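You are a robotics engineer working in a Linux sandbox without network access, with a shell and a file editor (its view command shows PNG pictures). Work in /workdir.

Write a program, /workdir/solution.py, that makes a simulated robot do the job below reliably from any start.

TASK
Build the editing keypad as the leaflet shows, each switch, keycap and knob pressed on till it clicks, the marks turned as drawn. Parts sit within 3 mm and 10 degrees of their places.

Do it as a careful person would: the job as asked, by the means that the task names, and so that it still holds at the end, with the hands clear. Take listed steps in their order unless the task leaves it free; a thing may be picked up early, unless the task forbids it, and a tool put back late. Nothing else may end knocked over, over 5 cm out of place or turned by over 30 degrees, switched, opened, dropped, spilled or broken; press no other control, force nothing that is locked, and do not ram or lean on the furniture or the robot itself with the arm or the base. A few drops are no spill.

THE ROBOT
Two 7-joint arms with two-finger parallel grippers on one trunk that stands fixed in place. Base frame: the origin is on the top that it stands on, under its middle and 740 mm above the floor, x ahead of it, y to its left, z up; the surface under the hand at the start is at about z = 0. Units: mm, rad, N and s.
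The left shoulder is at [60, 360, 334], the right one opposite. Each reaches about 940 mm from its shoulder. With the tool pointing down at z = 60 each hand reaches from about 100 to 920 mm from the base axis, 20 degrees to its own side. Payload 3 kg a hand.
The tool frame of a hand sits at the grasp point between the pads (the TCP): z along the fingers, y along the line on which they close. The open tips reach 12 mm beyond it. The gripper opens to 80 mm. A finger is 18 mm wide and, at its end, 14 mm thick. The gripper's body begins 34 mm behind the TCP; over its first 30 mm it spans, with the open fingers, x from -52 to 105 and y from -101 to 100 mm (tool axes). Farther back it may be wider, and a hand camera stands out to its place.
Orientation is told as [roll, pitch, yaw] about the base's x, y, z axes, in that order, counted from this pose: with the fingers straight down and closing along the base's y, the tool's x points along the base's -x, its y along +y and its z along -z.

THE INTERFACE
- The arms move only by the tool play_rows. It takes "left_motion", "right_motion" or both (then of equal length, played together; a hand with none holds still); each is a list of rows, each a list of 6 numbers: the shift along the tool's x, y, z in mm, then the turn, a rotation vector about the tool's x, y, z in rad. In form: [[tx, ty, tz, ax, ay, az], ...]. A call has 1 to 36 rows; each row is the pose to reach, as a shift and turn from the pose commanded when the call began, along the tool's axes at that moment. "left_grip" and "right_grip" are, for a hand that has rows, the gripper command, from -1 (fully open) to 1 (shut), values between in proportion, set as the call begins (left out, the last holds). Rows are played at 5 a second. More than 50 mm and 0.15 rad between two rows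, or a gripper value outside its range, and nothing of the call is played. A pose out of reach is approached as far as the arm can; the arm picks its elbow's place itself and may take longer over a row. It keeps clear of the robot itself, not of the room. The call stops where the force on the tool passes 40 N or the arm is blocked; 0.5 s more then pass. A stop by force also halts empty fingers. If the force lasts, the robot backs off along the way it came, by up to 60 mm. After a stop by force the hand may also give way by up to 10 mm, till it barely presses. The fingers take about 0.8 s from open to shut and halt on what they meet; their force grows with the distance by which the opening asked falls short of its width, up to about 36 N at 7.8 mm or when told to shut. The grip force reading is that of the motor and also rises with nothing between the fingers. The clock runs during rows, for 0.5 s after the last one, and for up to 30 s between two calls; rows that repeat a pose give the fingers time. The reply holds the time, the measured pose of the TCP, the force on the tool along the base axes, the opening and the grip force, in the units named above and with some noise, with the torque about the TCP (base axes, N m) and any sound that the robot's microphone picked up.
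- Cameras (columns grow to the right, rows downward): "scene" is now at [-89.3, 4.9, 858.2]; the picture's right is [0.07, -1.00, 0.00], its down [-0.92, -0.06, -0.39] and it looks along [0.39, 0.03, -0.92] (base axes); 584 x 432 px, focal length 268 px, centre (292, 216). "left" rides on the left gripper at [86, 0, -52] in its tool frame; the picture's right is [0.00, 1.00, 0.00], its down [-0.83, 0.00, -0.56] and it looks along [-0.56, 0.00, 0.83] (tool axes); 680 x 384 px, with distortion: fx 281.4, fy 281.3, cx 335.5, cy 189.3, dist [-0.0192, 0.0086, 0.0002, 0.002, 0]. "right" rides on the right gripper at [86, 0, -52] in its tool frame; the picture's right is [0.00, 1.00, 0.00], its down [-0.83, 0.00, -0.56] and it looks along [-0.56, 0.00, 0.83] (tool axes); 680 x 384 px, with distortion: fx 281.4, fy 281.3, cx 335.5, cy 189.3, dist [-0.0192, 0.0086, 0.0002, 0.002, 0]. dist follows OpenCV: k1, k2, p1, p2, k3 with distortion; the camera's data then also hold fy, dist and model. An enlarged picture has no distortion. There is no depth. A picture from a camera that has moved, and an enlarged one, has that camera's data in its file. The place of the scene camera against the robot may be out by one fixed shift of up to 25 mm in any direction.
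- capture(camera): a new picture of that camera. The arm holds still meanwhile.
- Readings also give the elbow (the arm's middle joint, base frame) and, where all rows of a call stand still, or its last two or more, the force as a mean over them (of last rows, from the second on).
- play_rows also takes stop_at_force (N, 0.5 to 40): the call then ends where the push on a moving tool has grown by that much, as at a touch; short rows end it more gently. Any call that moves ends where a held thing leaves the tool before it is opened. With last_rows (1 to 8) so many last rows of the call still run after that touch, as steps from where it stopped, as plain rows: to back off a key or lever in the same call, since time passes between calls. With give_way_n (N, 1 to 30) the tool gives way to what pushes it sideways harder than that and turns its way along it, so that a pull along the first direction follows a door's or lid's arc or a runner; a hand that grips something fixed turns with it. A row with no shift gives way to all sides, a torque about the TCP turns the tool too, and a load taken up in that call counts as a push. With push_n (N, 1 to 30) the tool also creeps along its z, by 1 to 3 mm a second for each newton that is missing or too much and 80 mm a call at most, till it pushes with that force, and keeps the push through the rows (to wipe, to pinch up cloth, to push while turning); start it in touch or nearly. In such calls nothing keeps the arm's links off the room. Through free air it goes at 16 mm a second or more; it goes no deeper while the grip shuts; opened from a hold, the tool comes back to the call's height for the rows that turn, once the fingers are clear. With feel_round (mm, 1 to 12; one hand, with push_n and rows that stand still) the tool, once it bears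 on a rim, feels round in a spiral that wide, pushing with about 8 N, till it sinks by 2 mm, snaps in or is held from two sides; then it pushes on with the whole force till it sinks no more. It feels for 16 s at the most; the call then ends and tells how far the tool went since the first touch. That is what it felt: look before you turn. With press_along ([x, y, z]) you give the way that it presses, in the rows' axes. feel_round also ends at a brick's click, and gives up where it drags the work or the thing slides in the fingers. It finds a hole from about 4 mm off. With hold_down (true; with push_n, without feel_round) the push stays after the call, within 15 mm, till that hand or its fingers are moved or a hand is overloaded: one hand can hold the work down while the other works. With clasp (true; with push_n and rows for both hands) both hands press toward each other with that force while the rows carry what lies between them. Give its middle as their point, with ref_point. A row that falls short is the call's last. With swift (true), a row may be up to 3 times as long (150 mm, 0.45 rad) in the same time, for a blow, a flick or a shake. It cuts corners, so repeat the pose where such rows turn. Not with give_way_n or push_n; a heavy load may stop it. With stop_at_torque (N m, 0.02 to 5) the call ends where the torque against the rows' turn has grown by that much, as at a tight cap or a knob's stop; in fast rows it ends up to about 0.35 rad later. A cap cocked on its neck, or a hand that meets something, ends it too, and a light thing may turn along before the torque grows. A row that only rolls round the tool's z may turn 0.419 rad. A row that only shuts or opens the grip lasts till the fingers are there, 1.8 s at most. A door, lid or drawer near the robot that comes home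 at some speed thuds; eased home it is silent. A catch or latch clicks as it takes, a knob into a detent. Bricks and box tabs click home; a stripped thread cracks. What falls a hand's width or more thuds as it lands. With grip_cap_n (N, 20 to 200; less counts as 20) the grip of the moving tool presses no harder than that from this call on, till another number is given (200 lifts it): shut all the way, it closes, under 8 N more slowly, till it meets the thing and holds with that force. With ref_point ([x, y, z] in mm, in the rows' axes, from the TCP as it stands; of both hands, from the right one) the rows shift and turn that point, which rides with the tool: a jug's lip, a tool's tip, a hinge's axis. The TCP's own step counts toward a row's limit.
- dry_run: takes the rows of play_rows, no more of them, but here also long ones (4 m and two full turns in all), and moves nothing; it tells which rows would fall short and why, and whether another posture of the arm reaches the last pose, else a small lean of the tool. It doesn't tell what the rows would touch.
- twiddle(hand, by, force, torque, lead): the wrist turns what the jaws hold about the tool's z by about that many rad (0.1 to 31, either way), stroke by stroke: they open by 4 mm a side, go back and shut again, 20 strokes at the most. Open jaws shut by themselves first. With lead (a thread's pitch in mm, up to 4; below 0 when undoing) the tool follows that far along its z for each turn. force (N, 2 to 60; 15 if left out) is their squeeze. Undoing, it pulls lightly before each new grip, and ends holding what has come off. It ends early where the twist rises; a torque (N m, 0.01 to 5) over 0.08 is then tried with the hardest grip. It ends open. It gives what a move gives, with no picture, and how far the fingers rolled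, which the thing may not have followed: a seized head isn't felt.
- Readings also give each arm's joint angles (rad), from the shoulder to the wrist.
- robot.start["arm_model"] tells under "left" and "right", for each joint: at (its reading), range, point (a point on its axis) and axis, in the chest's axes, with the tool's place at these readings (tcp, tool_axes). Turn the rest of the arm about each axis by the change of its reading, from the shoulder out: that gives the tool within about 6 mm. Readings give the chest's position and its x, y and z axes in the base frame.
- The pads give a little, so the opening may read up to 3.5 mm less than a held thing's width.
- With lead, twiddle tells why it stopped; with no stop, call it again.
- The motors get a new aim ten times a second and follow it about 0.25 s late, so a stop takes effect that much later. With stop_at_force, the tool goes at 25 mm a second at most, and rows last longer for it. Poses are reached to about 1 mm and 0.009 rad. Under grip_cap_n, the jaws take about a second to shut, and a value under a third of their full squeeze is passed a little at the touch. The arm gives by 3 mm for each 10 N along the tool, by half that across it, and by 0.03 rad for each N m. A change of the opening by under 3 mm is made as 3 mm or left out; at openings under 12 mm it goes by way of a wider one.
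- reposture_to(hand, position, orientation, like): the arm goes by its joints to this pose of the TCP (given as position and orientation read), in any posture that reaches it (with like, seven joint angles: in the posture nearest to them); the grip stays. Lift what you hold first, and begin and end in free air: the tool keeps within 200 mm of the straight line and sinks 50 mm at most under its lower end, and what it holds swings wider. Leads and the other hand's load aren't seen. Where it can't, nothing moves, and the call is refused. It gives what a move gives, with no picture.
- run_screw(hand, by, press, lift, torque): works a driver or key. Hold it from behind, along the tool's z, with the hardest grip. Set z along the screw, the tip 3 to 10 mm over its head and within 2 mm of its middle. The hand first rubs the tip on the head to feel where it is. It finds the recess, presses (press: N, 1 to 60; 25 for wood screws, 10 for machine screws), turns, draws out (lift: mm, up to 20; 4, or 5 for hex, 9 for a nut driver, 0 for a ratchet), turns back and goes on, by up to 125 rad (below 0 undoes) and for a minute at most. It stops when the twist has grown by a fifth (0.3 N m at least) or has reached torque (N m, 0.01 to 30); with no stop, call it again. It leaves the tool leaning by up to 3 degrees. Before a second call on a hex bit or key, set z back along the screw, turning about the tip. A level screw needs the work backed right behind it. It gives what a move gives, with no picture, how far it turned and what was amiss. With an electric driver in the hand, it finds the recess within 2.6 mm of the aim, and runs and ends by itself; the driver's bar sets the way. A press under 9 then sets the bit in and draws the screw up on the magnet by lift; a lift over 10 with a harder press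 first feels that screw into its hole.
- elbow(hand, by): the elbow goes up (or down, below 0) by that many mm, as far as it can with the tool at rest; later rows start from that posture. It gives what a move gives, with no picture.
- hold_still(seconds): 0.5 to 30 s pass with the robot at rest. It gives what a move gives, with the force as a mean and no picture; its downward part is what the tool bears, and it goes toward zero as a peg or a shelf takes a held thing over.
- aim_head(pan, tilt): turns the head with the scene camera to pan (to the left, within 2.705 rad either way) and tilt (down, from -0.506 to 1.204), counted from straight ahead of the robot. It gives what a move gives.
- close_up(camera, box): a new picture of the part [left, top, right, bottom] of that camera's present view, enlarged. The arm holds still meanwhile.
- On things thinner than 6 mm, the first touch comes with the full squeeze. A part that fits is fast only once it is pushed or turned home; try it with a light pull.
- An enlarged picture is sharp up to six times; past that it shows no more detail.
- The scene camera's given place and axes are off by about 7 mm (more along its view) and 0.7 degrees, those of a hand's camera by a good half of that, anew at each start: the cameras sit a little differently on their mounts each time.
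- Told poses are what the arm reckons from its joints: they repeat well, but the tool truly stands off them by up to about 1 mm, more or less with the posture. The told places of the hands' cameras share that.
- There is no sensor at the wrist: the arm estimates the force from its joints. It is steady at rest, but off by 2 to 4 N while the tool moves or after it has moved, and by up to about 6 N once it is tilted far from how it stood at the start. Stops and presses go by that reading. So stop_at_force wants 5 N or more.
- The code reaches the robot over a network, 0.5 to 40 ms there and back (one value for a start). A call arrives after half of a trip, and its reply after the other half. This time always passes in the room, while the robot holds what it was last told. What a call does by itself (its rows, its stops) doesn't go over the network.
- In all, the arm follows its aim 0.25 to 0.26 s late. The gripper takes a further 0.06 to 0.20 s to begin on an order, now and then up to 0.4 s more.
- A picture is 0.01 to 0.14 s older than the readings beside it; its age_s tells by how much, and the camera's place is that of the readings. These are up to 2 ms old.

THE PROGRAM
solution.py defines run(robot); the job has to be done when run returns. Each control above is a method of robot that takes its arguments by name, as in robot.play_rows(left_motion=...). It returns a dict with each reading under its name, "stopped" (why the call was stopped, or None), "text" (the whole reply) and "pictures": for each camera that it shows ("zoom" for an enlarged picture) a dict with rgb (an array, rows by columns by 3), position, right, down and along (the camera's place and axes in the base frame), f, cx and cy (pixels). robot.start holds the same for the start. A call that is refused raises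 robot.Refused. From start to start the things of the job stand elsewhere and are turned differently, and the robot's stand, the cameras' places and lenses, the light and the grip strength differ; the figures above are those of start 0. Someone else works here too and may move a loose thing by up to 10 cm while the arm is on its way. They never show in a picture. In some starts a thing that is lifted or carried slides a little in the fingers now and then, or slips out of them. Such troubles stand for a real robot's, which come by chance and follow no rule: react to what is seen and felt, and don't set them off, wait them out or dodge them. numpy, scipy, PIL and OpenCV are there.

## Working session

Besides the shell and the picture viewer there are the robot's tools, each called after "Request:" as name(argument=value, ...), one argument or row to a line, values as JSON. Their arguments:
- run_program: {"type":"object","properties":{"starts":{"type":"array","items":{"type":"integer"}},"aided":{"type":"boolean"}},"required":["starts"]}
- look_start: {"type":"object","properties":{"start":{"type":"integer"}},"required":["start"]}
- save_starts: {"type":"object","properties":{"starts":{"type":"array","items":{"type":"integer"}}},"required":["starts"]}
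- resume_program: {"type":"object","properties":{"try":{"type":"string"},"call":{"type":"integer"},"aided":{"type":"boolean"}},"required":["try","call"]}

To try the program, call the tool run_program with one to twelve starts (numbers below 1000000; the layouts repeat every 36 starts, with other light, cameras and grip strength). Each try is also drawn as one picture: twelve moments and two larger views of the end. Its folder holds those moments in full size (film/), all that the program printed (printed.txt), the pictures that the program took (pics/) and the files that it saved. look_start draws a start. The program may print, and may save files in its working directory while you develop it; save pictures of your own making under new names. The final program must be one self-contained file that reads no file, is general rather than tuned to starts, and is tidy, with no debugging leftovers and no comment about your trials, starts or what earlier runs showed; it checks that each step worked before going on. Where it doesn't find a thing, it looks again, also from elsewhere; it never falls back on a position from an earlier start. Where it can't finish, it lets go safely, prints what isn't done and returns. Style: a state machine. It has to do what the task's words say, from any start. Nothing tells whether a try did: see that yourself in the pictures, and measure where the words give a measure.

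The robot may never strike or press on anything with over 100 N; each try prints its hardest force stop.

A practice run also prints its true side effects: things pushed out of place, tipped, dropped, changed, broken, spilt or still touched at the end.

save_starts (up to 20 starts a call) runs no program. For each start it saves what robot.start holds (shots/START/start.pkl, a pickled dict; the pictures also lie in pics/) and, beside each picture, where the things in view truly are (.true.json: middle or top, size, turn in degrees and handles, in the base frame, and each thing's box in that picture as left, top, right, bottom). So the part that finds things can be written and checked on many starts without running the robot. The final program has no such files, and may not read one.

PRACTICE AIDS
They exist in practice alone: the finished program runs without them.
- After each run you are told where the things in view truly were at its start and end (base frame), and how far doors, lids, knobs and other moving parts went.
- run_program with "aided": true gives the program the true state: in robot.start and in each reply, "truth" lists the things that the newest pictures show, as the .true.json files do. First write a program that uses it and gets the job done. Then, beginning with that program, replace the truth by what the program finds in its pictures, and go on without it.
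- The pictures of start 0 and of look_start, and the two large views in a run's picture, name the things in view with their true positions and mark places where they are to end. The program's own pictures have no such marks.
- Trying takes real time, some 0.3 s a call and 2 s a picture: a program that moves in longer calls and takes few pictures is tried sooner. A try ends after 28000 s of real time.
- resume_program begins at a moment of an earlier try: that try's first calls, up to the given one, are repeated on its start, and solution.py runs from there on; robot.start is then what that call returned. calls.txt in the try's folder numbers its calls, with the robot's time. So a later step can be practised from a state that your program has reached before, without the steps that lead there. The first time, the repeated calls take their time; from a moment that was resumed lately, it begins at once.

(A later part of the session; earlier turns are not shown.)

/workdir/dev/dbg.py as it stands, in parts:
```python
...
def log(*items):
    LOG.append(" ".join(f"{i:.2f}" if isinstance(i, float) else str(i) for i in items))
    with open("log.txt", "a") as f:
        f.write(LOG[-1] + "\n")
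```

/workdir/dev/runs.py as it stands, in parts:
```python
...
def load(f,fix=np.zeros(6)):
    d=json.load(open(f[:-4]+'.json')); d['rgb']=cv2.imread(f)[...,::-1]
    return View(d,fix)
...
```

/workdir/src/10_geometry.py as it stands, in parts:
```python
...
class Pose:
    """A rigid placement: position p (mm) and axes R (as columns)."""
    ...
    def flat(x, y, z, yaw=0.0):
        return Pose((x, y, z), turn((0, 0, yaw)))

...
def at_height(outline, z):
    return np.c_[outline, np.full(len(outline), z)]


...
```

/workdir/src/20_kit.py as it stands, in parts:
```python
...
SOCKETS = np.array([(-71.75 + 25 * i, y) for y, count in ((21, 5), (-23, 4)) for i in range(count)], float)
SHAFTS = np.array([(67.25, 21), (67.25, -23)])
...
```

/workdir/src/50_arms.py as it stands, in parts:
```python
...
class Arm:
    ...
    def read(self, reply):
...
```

View /tmp/m.png

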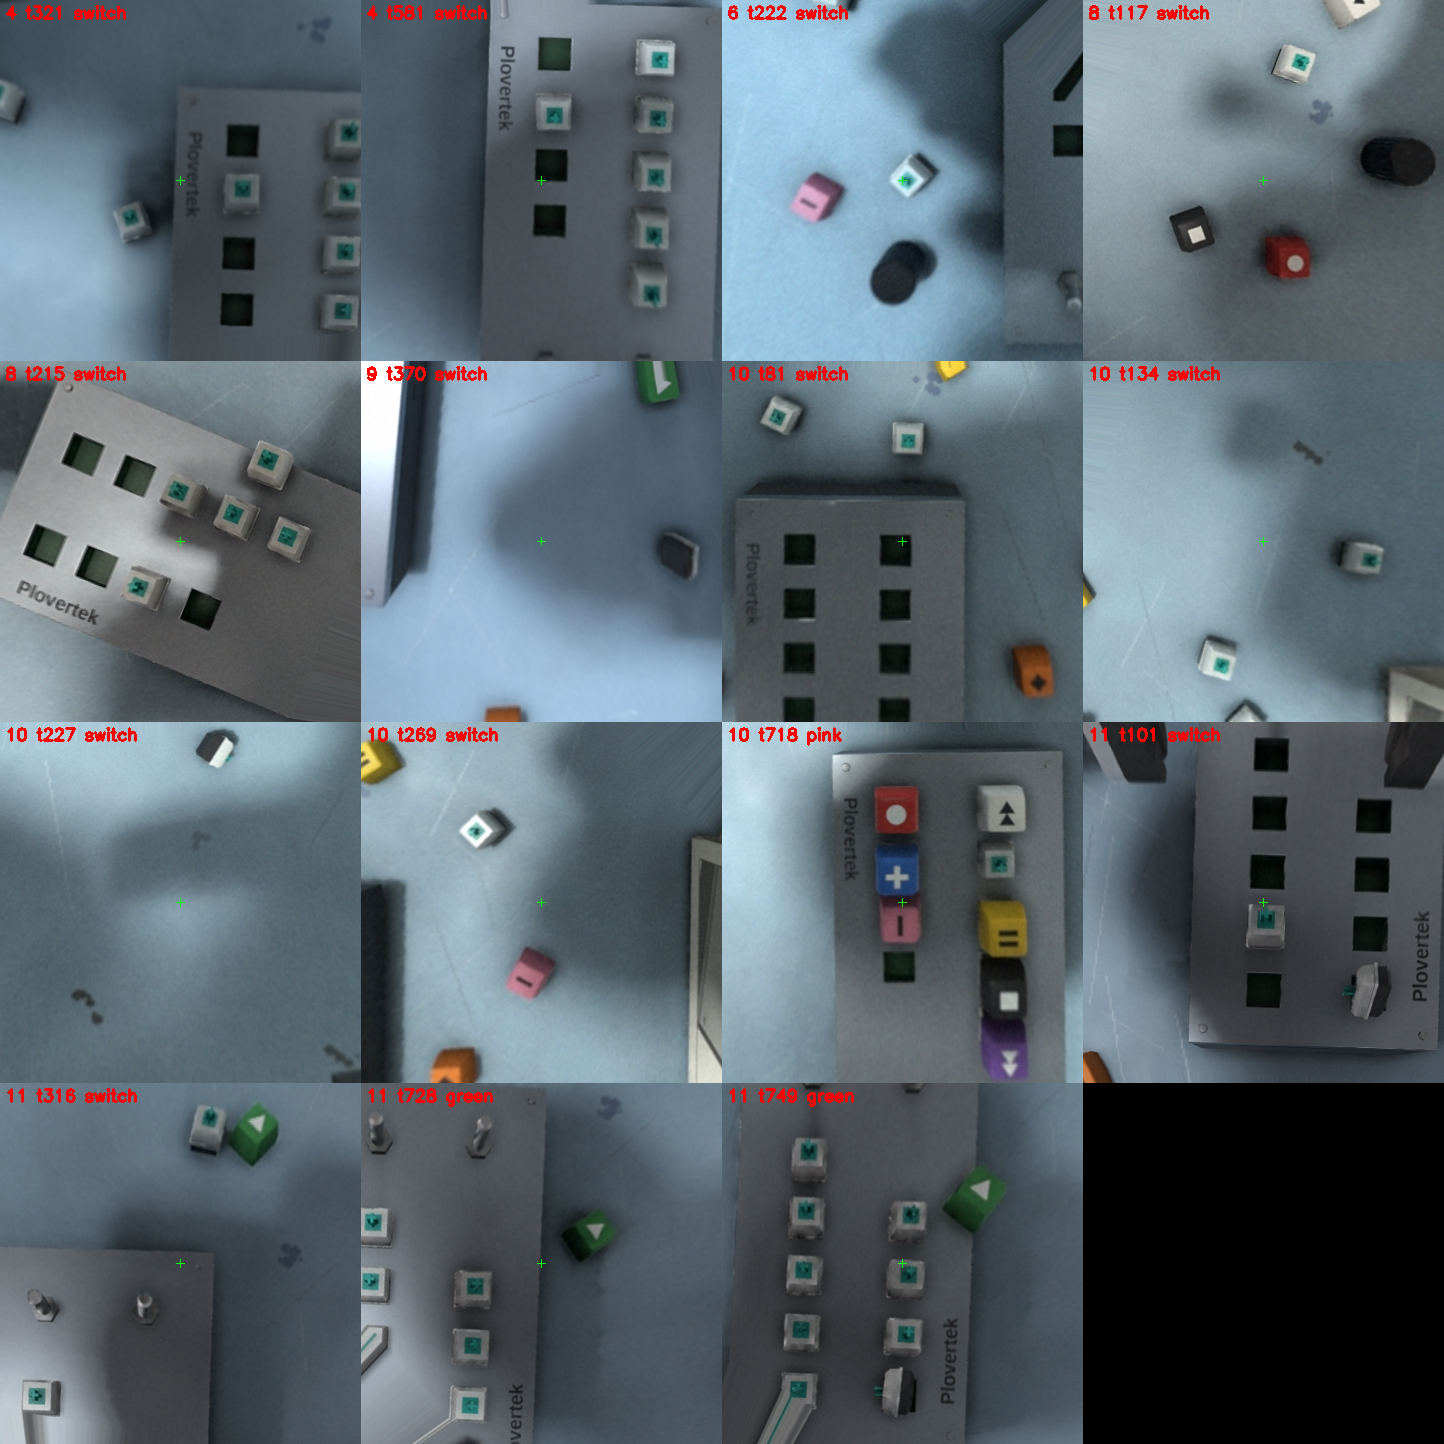

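```bash
cd /workdir && cat > /tmp/h.py <<'E'
import re,numpy as np
for s in range(12):
    L=open(f'runs/019_start{s}/log.txt').read().split('\n'); out=[]
    for l in L:
        if l.startswith('  JOB'): k=l.split()[2][:2]; k={'sw':'S','kn':'K'}.get(k,'c')+l.split()[1][0]
        if l.startswith('    gripped'): w=float(l.split()[-1])
        if l.startswith('    held'):
            n=[float(x) for x in re.findall(r'-?\d+\.?\d*',l)]
            if abs(n[0])>1.2 or abs(n[9])>1.6 or n[6]<0.6 or max(abs(n[3]),abs(n[4]))>3.5: out.append(f"{k}[dx{n[0]:.1f} r{n[3]:.0f},{n[4]:.0f},{n[5]:.0f} L{n[6]:.2f} f{n[7]:.1f},{n[9]:.1f}]")
    print(s,sum('    held' in l for l in L),' '.join(out))
E
python /tmp/h.py
```

```text
0 23 Sr[dx0.5 r0,-0,-0 L0.57 f-1.0,1.3] Sr[dx-1.5 r1,-0,-1 L1.00 f-2.9,0.9] cl[dx-1.4 r-0,1,0 L0.99 f-0.2,-0.8]
1 23 Sr[dx1.2 r-0,-0,0 L0.91 f-0.9,1.4] cr[dx-1.5 r1,0,1 L1.00 f-0.5,-0.7] cr[dx-1.5 r0,-1,0 L1.00 f-1.0,-0.4] Kl[dx-2.1 r0,-1,-0 L1.00 f-1.4,-0.5] Kl[dx-1.2 r0,-1,-0 L1.00 f-0.8,-0.2]
2 22 
3 1 Sl[dx-0.0 r0,0,0 L0.21 f-0.9,0.6]
4 25 Sl[dx-1.2 r-1,-2,-0 L0.63 f-1.7,-0.1] Sl[dx-0.8 r-2,-1,1 L0.56 f-0.5,-0.7] Sl[dx-0.2 r-0,2,1 L0.57 f0.2,-0.7] Sl[dx-0.6 r1,1,-2 L0.59 f-0.4,-0.7] Sr[dx-0.1 r1,-2,-2 L0.48 f-0.9,0.3] Sr[dx0.5 r1,1,-3 L0.47 f-0.8,0.8] Sr[dx-0.5 r-0,-2,-0 L0.46 f-1.1,0.1] Sr[dx-0.9 r-0,-2,-0 L0.47 f-1.5,0.1] Sr[dx-1.3 r-0,-0,0 L0.45 f-1.4,-0.1] Sr[dx-0.8 r1,-2,-3 L0.47 f-0.7,-0.4] cl[dx-0.4 r0,0,1 L0.46 f-0.7,0.2] cl[dx1.6 r-0,-2,-2 L0.52 f-0.1,1.4] cl[dx0.0 r-0,-0,1 L0.42 f-0.1,0.1] cl[dx-0.3 r-0,0,2 L0.47 f0.0,-0.2] cl[dx-1.5 r0,-0,-1 L0.96 f-2.0,0.3] cl[dx0.5 r0,0,0 L0.53 f-0.1,0.4] cl[dx0.3 r0,0,1 L0.48 f-0.3,0.4] cl[dx0.5 r1,0,0 L0.44 f-0.0,0.3] cl[dx1.4 r-0,-1,0 L0.39 f1.4,0.1]
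5 26 Sr[dx-1.4 r-0,-1,-0 L1.00 f-1.7,-0.0] Sr[dx0.3 r0,0,-0 L0.53 f-1.8,1.6] Sr[dx-2.1 r0,-0,0 L1.00 f-3.4,0.9] cr[dx-1.9 r2,2,1 L1.00 f-1.2,-0.4] cr[dx-1.7 r0,-0,0 L1.00 f-1.4,-0.2] cr[dx-1.8 r-0,0,-0 L1.00 f-1.5,-0.2] cr[dx-1.3 r-0,-0,-1 L1.00 f-1.4,0.1] cr[dx-2.0 r-0,-0,-1 L1.00 f-1.6,-0.3] cr[dx-1.5 r-0,-0,-0 L1.00 f-1.2,-0.2]
6 29 Sr[dx-1.4 r-0,-1,-0 L1.00 f-2.4,0.7] cl[dx3.5 r1,-1,-1 L0.90 f3.9,-0.2] cl[dx2.7 r0,-2,1 L0.73 f1.6,0.7] cl[dx-1.7 r-1,0,0 L1.00 f0.4,-1.2] cr[dx-1.2 r1,0,0 L1.00 f-0.7,-0.4] cr[dx-2.1 r1,0,0 L0.99 f-0.8,-0.9] cr[dx-1.4 r0,-1,-0 L1.00 f-0.1,-0.9] cr[dx-1.7 r0,-0,0 L1.00 f-1.1,-0.5] cr[dx-1.8 r1,0,-0 L1.00 f-0.8,-0.6] cr[dx-1.3 r1,-0,-0 L1.00 f-0.3,-0.7]
7 5 Sr[dx0.5 r-1,0,0 L0.58 f-1.4,1.6] Sr[dx1.5 r-0,0,-0 L0.56 f-0.1,1.4]
8 9 Sr[dx1.7 r0,-0,0 L0.92 f-0.1,1.3] Sr[dx1.7 r0,-0,1 L0.92 f-0.5,1.5] Sr[dx1.4 r1,-0,0 L0.99 f-0.6,1.4]
9 32 Sl[dx2.5 r0,0,-0 L0.71 f1.6,0.8] Sl[dx1.5 r1,0,0 L0.51 f-0.1,1.2] Sl[dx1.8 r-1,0,-0 L0.55 f-0.1,1.6] Sl[dx1.0 r-0,0,-1 L0.53 f-0.4,1.1] Sl[dx1.2 r-0,-0,-1 L0.56 f-0.3,1.2] cl[dx-1.3 r-1,0,-0 L1.00 f-0.0,-0.8] cl[dx-2.1 r1,1,-1 L0.77 f0.8,-1.7] cl[dx-2.2 r0,1,-1 L0.99 f-0.1,-1.3] cr[dx1.0 r0,-0,-0 L0.54 f1.5,-0.3] cr[dx-0.4 r0,-1,6 L0.57 f0.0,-0.4] cl[dx-2.1 r-0,-1,-1 L0.78 f0.5,-1.6] cl[dx-2.0 r0,1,-1 L0.83 f0.5,-1.5] cr[dx0.6 r0,-0,0 L0.59 f1.1,-0.3]
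10 25 Sl[dx0.8 r0,1,-0 L0.60 f-1.1,1.7] Sl[dx1.5 r0,1,-0 L0.71 f2.3,-1.1] cl[dx-1.4 r-1,-0,-0 L1.00 f0.8,-1.5] cr[dx1.5 r0,0,1 L0.94 f1.5,-0.0] cr[dx-1.8 r1,-2,-1 L0.78 f1.3,-1.8]
11 24 Sr[dx1.9 r-0,1,0 L0.97 f1.1,0.6] Sr[dx-1.5 r0,-0,-0 L0.96 f-2.5,0.6] Sr[dx-1.3 r1,-0,0 L0.99 f-2.5,0.7] Sr[dx-1.4 r-1,-0,-0 L0.95 f-2.5,0.7] Sr[dx-1.3 r0,-0,-0 L0.60 f-2.0,0.4] Sr[dx-1.6 r-0,-0,-0 L0.91 f-3.4,1.2] cr[dx-1.8 r0,-0,0 L1.00 f-1.2,-0.3] cr[dx-1.6 r-0,0,-0 L1.00 f-1.3,-0.2] cr[dx-1.3 r-0,0,0 L1.00 f-0.4,-0.6] cr[dx-1.6 r0,-0,0 L1.00 f-1.2,-0.3] cr[dx-1.4 r0,-0,0 L1.00 f-0.7,-0.4] cr[dx-2.7 r0,1,0 L1.00 f-1.1,-0.9]
```

```bash
cd /workdir && cat dev/data.py; ls shots/0/pics; python - <<'E'
import json
d=json.load(open('/workdir/shots/0/pics/000_scene.true.json'))
d=d if isinstance(d,list) else d.get('things',d)
for t in d[:3]+d[-4:]: print(json.dumps(t)[:330])
E
sed -n 1,96p dev/exp.py | head -40
```

```text
import pickle,glob,numpy as np,sys
sys.path.insert(0,'dev')
exec(''.join(open(f).read() for f in sorted(glob.glob('src/*.py'))))
np.set_printoptions(precision=2,suppress=True,linewidth=170)
def survey(s):
    D=pickle.load(open(glob.glob(f'runs/01[123]_start{s}/survey.pkl')[0],'rb'))
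    V=[View(list(o['pictures'].values())[0]) for o in D]
    T={}
    import json
    for t in [t for o in D for t in o['truth']]+[t for f in glob.glob(f'shots/{s}/pics/*.true.json') for t in json.load(open(f))['things']]:
        T[(t['name'],tuple(t['centre']))]=t
    return V,list(T.values())
000_left.json
000_left.png
000_left.true.json
000_right.json
000_right.png
000_right.true.json
000_scene.json
000_scene.png
000_scene.true.json
{"name": "keypad case", "centre": [335.0, 165.0, 19.0], "size": [190.0, 105.0, 38.0], "yaw": -165.0, "tilt": 0, "foot_top_z": [0.0, 38.0], "box": [242, 167, 279, 221]}
{"name": "green keycap", "centre": [151.0, -242.0, 5.0], "size": [18.0, 18.0, 10.0], "yaw": -49.0, "tilt": 0, "foot_top_z": [0.0, 11.0], "box": [372, 250, 380, 257]}
{"name": "red keycap", "centre": [329.0, 53.0, 5.0], "size": [18.0, 18.0, 10.0], "yaw": 46.0, "tilt": 0, "foot_top_z": [0.0, 11.0], "box": [288, 195, 295, 202]}
{"name": "orange keycap", "centre": [167.0, -96.0, 5.0], "size": [18.0, 18.0, 10.0], "yaw": 144.0, "tilt": 0, "foot_top_z": [0.0, 11.0], "box": [328, 242, 336, 249]}
{"name": "knurled knob", "centre": [382.0, 362.0, 9.0], "size": [22.0, 22.0, 18.0], "yaw": -111.0, "tilt": 0, "foot_top_z": [0.0, 18.0], "box": [204, 175, 211, 182]}
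{"name": "knurled knob", "centre": [232.0, -184.0, 9.0], "size": [22.0, 22.0, 18.0], "yaw": 130.0, "tilt": 0, "foot_top_z": [0.0, 18.0], "box": [355, 225, 363, 232]}
{"name": "leaflet", "centre": [601.0, 106.0, 133.0], "size": [420.0, 193.0, 265.0], "yaw": -92.0, "tilt": 0, "foot_top_z": [0.0, 265.0], "box": [218, 65, 351, 161]}
import pickle
np.set_printoptions(precision=2,suppress=True,linewidth=200)
FIX=np.array([-0.35,2.563,0.89,-0.002,0.007,-0.003])
def read_pose(o,h): return Pose(o[h+'_position'],Rotation.from_euler('xyz',o[h+'_orientation']).as_matrix()@TOOL_DOWN)
class B:
    def __init__(s,robot,h):
        s.r=robot; s.h=h; s.cmd=read_pose(robot.start,h); s.o=robot.start
        s.pic=robot.start['pictures'][h]; s.mount=s.cmd.inverse()@View(s.pic).told
    def show(s,tag,o):
        h=s.h; s.o=o
        extra=[l for l in o['text'].split('\n') if not l.startswith(('left_','right_','chest','head','time','left joints','right joints'))]
        if tag: print(f"  {tag} t={o['time']} p={o[h+'_position']} o={o[h+'_orientation']} F={o[h+'_contact_force']} w={o[h+'_width']} g={o[h+'_gripper_force']}",extra)
    def move(s,pose,tag='',width=None,step=45,hold=0,**kw):
        d=s.cmd.step_to(pose); n=int(max(1,np.ceil(np.linalg.norm(d[:3])/step),np.ceil(np.linalg.norm(d[3:])/.14)))
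        rows=[list(d*(i+1)/n) for i in range(n)]; rows+=[rows[-1]]*hold
        k={s.h+'_motion':rows}
        if width is not None: k[s.h+'_grip']=1-width/40
        o=s.r.play_rows(**k,**kw); s.show(tag or ('!' if o['stopped'] else ''),o)
        s.cmd=read_pose(o,s.h) if o['stopped'] or 'push_n' in kw else pose
        return o
    def now(s): return read_pose(s.o,s.h)
    def look(s,pts,margin):
        v=View(s.pic); v.camera=s.now()@s.mount; uv=v.project(np.array(pts)); m=margin*v.scale(np.mean(pts,0))
        lo,hi=uv.min(0)-m,uv.max(0)+m; c=(lo+hi)/2; hw=max((hi-lo)[0]/2,(hi-lo)[1]/2*680/384,57); hw=min(hw,339); half=np.array([hw,hw*384/680]); c=np.clip(c,half,v.size-half)
        o=s.r.close_up(camera=s.h,box=[int(x) for x in np.r_[c-half,c+half]])
        return View(o['pictures']['zoom'],FIX)
    def tool(s,v): return v.told@s.mount.inverse()
HOLES=Shape([],[at_height(square(SOCKET_HALF)+c,PLATE_Z) for c in SOCKETS],DARK,1.5)
FREE=np.array([5,5,3,1e-5,1e-5,1.])
def pick(b,kind,P,yaw,tyaw,tips=None,cap=None):
    tips=kind.tips if tips is None else tips
    tyaw=tyaw+wrap(np.radians(yaw)-tyaw,QUARTER)
    b.move(tool_pose([*b.cmd.p[:2],90],b.cmd.yaw),width=kind.width+12)
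    b.move(tool_pose([*P,90],tyaw)); b.move(tool_pose([*P,55],tyaw),hold=2)
    v1=b.look([[*P,8]],20); p,e=fit([v1],kind.shape,Pose.flat(*P,.5,np.radians(yaw)),reaches=(2,1,.5,.3))
    print(' hover',p.p,np.degrees(p.yaw),agreement(e,p),agreement(e,p,False))
    if kind is not KNOB: tyaw+=wrap(p.yaw-tyaw,QUARTER)
    b.move(tool_pose([*p.p[:2],12.5+tips],tyaw),'down',hold=2)
    v2=b.look([[*P,8]],16); p,e=fit([v1,v2],kind.shape,p,FREE)
    print(' two views',p.p,np.degrees(p.yaw),agreement(e,p),agreement(e,p,False),'in tool',(b.tool(v2).inverse()@p).p)
```

```bash
cd /workdir && for s in 2 7; do echo "== $s"; python dev/brief.py runs/019_start$s | cut -c1-120 | awk -v s=$s 's==2 && NR<21 {next} {print}' | head -34; done; grep "parts \[" runs/019_start2/log.txt | head -1; grep "      x" runs/019_start2/log.txt | tail -12 | cut -c1-220
```

```text
== 2
621 x0 l purp(320,-30,0.0)>purple v0.98 z-0.1 w17.0 h-0.4/1.00/-1.3 c(0.3,-0.1) T3.55 P5.45* a(-0.9,-0.4) <search> <surv
781 x2 l knob(211,-169,0.0)>knob 1 GONE
783 x0 l knob(211,-170,0.0)>knob 1 v0.90 z-0.5 w20.9 h-0.3/0.94/-1.0 c(-0.3,-0.0) T2.31 P14.71* a(1.7,0.7)
808 x0 r knob(281,306,0.0)>knob 2 v0.99 z-0.2 w21.2 h-0.3/1.00/-0.0 c(-0.2,-0.1) T2.89 P12.69* a(-0.9,-0.0) <finish>
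== 7
 <clear_view> <find_case> <survey>
45 x8 r swit(463,167,0.3)>None v0.96 z0.1 w14.4
104 x0 r swit(392,9,0.0)>s1 v0.97 z0.1 w13.1 h-0.7/0.92/0.8 c(-0.5,0.2) T0.82 F4.72* a(0.9,0.4)
134 x0 l swit(463,399,0.0)>None v0.97 z0.2 w13.1
166 x0 r swit(263,68,0.0)>s2 v0.95 z0.3 w13.1 h0.5/0.58/1.6 c(-0.2,-0.4) T0.84 F5.04* a(0.9,0.6)
200 x0 l swit(422,457,0.0)>None v0.96 z0.1 w13.1
233 x0 r swit(272,60,0.0)>s3 v1.00 z0.2 w13.1 h-0.6/0.92/0.6 c(0.1,-0.2) T3.73 P5.03* a(0.6,0.0)
268 x0 l swit(420,496,0.0)>None v0.99 z0.2 w13.1
301 x0 r swit(271,61,0.0)>s4 v0.96 z0.1 w13.1 h1.5/0.56/1.4 c(0.3,0.3) T-0.17 F5.13* a(1.7,0.0) <search>
355 x140 r swit(270,457,-0.5)>None v0.97 z0.0 w14.6
392 x0 r swit(387,244,0.0)>s5 v0.98 z0.2 w13.1 h-0.2/0.91/0.6 c(0.1,0.2) T3.78 P5.18* a(0.9,0.2)
423 x10 l swit(244,497,-0.5)>None v0.98 z-0.4 w14.4
460 x0 r swit(250,60,0.0)>None v0.95 z0.1 w13.1
492 x2 l swit(320,29,0.0)>None v0.94 z0.0 w13.1
522 x0 r swit(261,20,0.0)>None v0.98 z0.1 w13.1
551 x2 l swit(321,11,0.0)>None v0.94 z0.3 w13.1
581 x0 r swit(280,-41,0.0)>None v0.96 z0.0 w13.1
610 x2 l swit(300,-101,0.0)>None v0.98 z0.1 w13.1
640 x0 r swit(300,-100,0.0)>None v0.99 !! z0.1 w13.1
669 x2 l swit(361,-110,0.0)>None v0.98 z-0.1 w13.1
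699 x0 r swit(371,-171,0.0)>None v0.95 z0.0 w13.1
729 x2 l swit(391,-231,0.0)>None v0.99 z-0.1 w13.1
759 x0 r swit(390,-231,0.0)>None v0.95 z0.2 w13.1
789 x2 l swit(391,-230,0.0)>None v0.98 z-0.1 w13.1
820 x0 r swit(391,-230,0.0)>None v0.93 z0.0 w13.1
850 x2 l swit(391,-231,0.0)>None v0.99 z0.0 w13.1
880 x0 r swit(390,-230,0.0)>None v0.97 z0.1 w13.1
910 x2 l swit(391,-230,0.0)>None v0.99 z-0.1 w13.1
941 x0 r swit(391,-230,0.0)>None v0.99 z-0.1 w13.1
971 x2 l swit(391,-230,0.0)>None v0.99 z0.2 w13.1
1001 x0 r swit(391,-232,0.0)>None v0.94 z0.3 w13.1
1031 x2 l swit(391,-231,0.0)>None v0.98 z-0.1 w13.1
1061 x0 r swit(391,-230,0.0)>None v0.99 z-0.1 w13.1
1091 x2 l swit(390,-231,0.0)>None
    parts [('knob', 210, -169), ('orang', 160, -62), ('pink ', 136, 41), ('yello', 173, 199), ('blue ', 147, 280), ('switc', 200, 159), ('white', 258, -171), ('black', 349, -143), ('purpl', 236, 111), ('switc', 226, 62), ('knob', 281, 305), ('switc', 220, 325), ('switc', 360, 317), ('switc', 230, 242), ('switc', 366, 278), ('switc', 351, 530), ('switc', 323, 434), ('red k', 462, 26), ('green', 417, 15), ('switc', 408, 308)] []
      x right [220.79 325.5   15.6    3.68  -0.3 ] 1 row 6 (row 6: the arm would meet the robot's body; short by 45.0 mm and 4.189 rad; another posture of the arm reaches the last pose)
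      x right [220.79 325.5   15.6    3.68  -0.3 ] 3 row 7, 8, 9, 10, 11 (row 7: the arm would meet the robot's body; short by 0.0 mm and 0.75 rad; another posture of the arm reaches the last pose)
      x right [220.79 325.5   15.83   0.54   0.35] 1 row 3 (row 3: the arm would meet the other arm; short by 20.0 mm and 0.035 rad; another posture of the arm reaches the last pose)
      x right [220.79 325.5   15.83   0.54   0.35] 3 row 5 (row 5: the arm would meet the other arm; short by 29.0 mm and 0.0 rad; another posture of the arm reaches the last pose)
      x right [220.79 325.5   16.28   3.68  -0.5 ] 1 row 6 (row 6: the arm would meet the robot's body; short by 44.0 mm and 4.119 rad; another posture of the arm reaches the last pose)
      x right [220.79 325.5   16.28   3.68  -0.5 ] 3 row 7, 8, 9, 10, 11 (row 7: the arm would meet the robot's body; short by 0.0 mm and 0.768 rad; another posture of the arm reaches the last pose)
      x left [280.   -80.    13.5    2.93   0.  ] 1 row 9, 10 (row 9: the arm would meet the robot's body; short by 8.0 mm and 1.187 rad; another posture of the arm reaches the last pose)
      x left [280.   -80.    13.5    2.93   0.  ] 3 row 10, 11, 12 (row 10: joint 7 at its end (1 is at the shoulder); short by 0.0 mm and 0.925 rad; another posture of the arm reaches the last pose)
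      x left [260.   -20.    13.5    2.93   0.  ] 1 row 9, 10 (row 9: the arm would meet the robot's body; short by 5.0 mm and 1.082 rad; another posture of the arm reaches the last pose)
      x left [260.   -20.    13.5    2.93   0.  ] 3 row 10, 11, 12 (row 10: joint 7 at its end (1 is at the shoulder); short by 0.0 mm and 0.925 rad; another posture of the arm reaches the last pose)
      x left [306.52 173.47  44.51   1.35   0.  ] 1 row 5 (row 5: the arm would meet the robot's body; short by 2.0 mm and 0.227 rad; another posture of the arm reaches the last pose)
      x left [306.52 173.47  44.51   1.35   0.  ] 3 row 8 (row 8: the arm would meet the robot's body; short by 22.0 mm and 0.0 rad; another posture of the arm reaches the last pose)
```

```bash
cd /workdir && grep "    case" runs/019_start7/log.txt | tail -1;  grep "      x" runs/019_start7/log.txt | tail -4 | cut -c1-220; python - <<'E'
exec(open('dev/data.py').read())
import json
print('case poses')
for s in range(20):
    T=[t for f in glob.glob(f'shots/{s}/pics/*.true.json') for t in json.load(open(f))['things'] if t['name']=='keypad case']
    st=pickle.load(open(f'shots/{s}/start.pkl','rb'))
    sh=[np.array(st['arm_model'][a]['point'][0][:2]) for a in('left','right')]
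    c=Pose.flat(*T[0]['centre'][:2],0,np.radians(T[0]['yaw']))
    P=c(at_height(np.vstack([SOCKETS,SHAFTS]),0))[:,:2]
    print(s,T[0]['centre'][:2],T[0]['yaw'],'min/max dist L %.0f %.0f R %.0f %.0f'%(np.linalg.norm(P-sh[0],axis=1).min(),np.linalg.norm(P-sh[0],axis=1).max(),np.linalg.norm(P-sh[1],axis=1).min(),np.linalg.norm(P-sh[1],axis=1).max()), sh[0])
st=pickle.load(open('shots/0/start.pkl','rb'))
for a in ('left',):
    m=st['arm_model'][a]
    for k,v in m.items(): print(k,np.round(np.array(v,float),3).tolist())
E
```

```text
    case [229.14 255.56   0.37] -112.88 [ 0.03 -0.23 -0.28] [-0.33 -1.31  0.21]
      x left [ 391.14 -230.56   19.8     2.74    0.  ] 1 row 6, 7 (row 6: the arm would meet the robot's body; short by 9.0 mm and 1.187 rad; another posture of the arm reaches the last pose)
      x left [ 391.14 -230.56   19.8     2.74    0.  ] 3 row 7, 8, 9, 10 (row 7: the arm would meet the robot's body; short by 0.0 mm and 0.838 rad; another posture of the arm reaches the last pose)
      x left [ 390.05 -231.3    19.8     2.74    0.  ] 1 row 6, 7 (row 6: the arm would meet the robot's body; short by 9.0 mm and 1.187 rad; another posture of the arm reaches the last pose)
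      x left [ 390.05 -231.3    19.8     2.74    0.  ] 3 row 7, 8, 9, 10 (row 7: the arm would meet the robot's body; short by 0.0 mm and 0.838 rad; another posture of the arm reaches the last pose)
case poses
0 [335.0, 165.0] -165.0 min/max dist L 279 401 R 533 659 [ 60. 360.]
1 [169.0, -67.0] -128.0 min/max dist L 381 500 R 242 388 [ 60. 360.]
2 [329.0, 152.0] 86.0 min/max dist L 289 402 R 504 649 [ 60. 360.]
3 [292.0, 54.0] 170.0 min/max dist L 320 452 R 436 523 [ 60. 360.]
4 [299.0, 189.0] -93.0 min/max dist L 241 351 R 528 673 [ 60. 360.]
5 [219.0, -44.0] 162.0 min/max dist L 376 498 R 329 393 [ 60. 360.]
6 [280.0, 190.0] -90.0 min/max dist L 220 338 R 521 667 [ 60. 360.]
7 [228.0, 258.0] -112.0 min/max dist L 171 237 R 571 715 [ 60. 360.]
8 [187.0, -74.0] -23.0 min/max dist L 393 514 R 290 342 [ 60. 360.]
9 [291.0, 54.0] -96.0 min/max dist L 317 448 R 403 548 [ 60. 360.]
10 [280.0, 90.0] -90.0 min/max dist L 279 415 R 430 575 [ 60. 360.]
11 [188.0, -76.0] 88.0 min/max dist L 384 530 R 237 382 [ 60. 360.]
12 [139.0, 194.0] -111.0 min/max dist L 123 248 R 489 635 [ 60. 360.]
13 [216.0, 152.0] -82.0 min/max dist L 187 329 R 465 609 [ 60. 360.]
14 [340.0, 118.0] -168.0 min/max dist L 314 432 R 494 620 [ 60. 360.]
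15 [302.0, 64.0] -105.0 min/max dist L 325 441 R 417 563 [ 60. 360.]
16 [239.0, 6.0] 6.0 min/max dist L 357 445 R 353 463 [ 60. 360.]
17 [225.0, 112.0] -86.0 min/max dist L 225 367 R 429 574 [ 60. 360.]
18 [152.0, 163.0] 9.0 min/max dist L 188 265 R 490 576 [ 60. 360.]
19 [284.0, 177.0] -82.0 min/max dist L 223 354 R 512 655 [ 60. 360.]
at [0.124, 0.182, 0.078, 2.067, -0.018, 0.894, 0.213]
range [[-2.862, 2.862], [-1.728, 1.728], [-2.862, 2.862], [0.105, 3.037], [-2.862, 2.862], [-0.576, 3.124], [-3.648, 2.077]]
point [[60.0, 360.0, 0.0], [60.0, 360.0, 0.0], [116.6, 352.9, 310.8], [196.1, 336.5, 296.0], [539.5, 263.9, 119.7], [539.5, 263.9, 119.7], [625.5, 245.4, 12.7]]
axis [[0.0, 0.0, -1.0], [0.124, 0.992, 0.0], [-0.179, 0.022, -0.984], [0.2, 0.98, -0.014], [-0.762, 0.164, 0.627], [0.211, 0.978, 0.0], [-0.0, 0.0, 1.0]]
slides [0.0, 0.0, 0.0, 0.0, 0.0, 0.0, 0.0]
tcp [625.5, 245.4, -87.3]
tool_axes [[-1.0, -0.001, -0.0], [-0.001, 1.0, 0.0], [0.0, 0.0, -1.0]]
```

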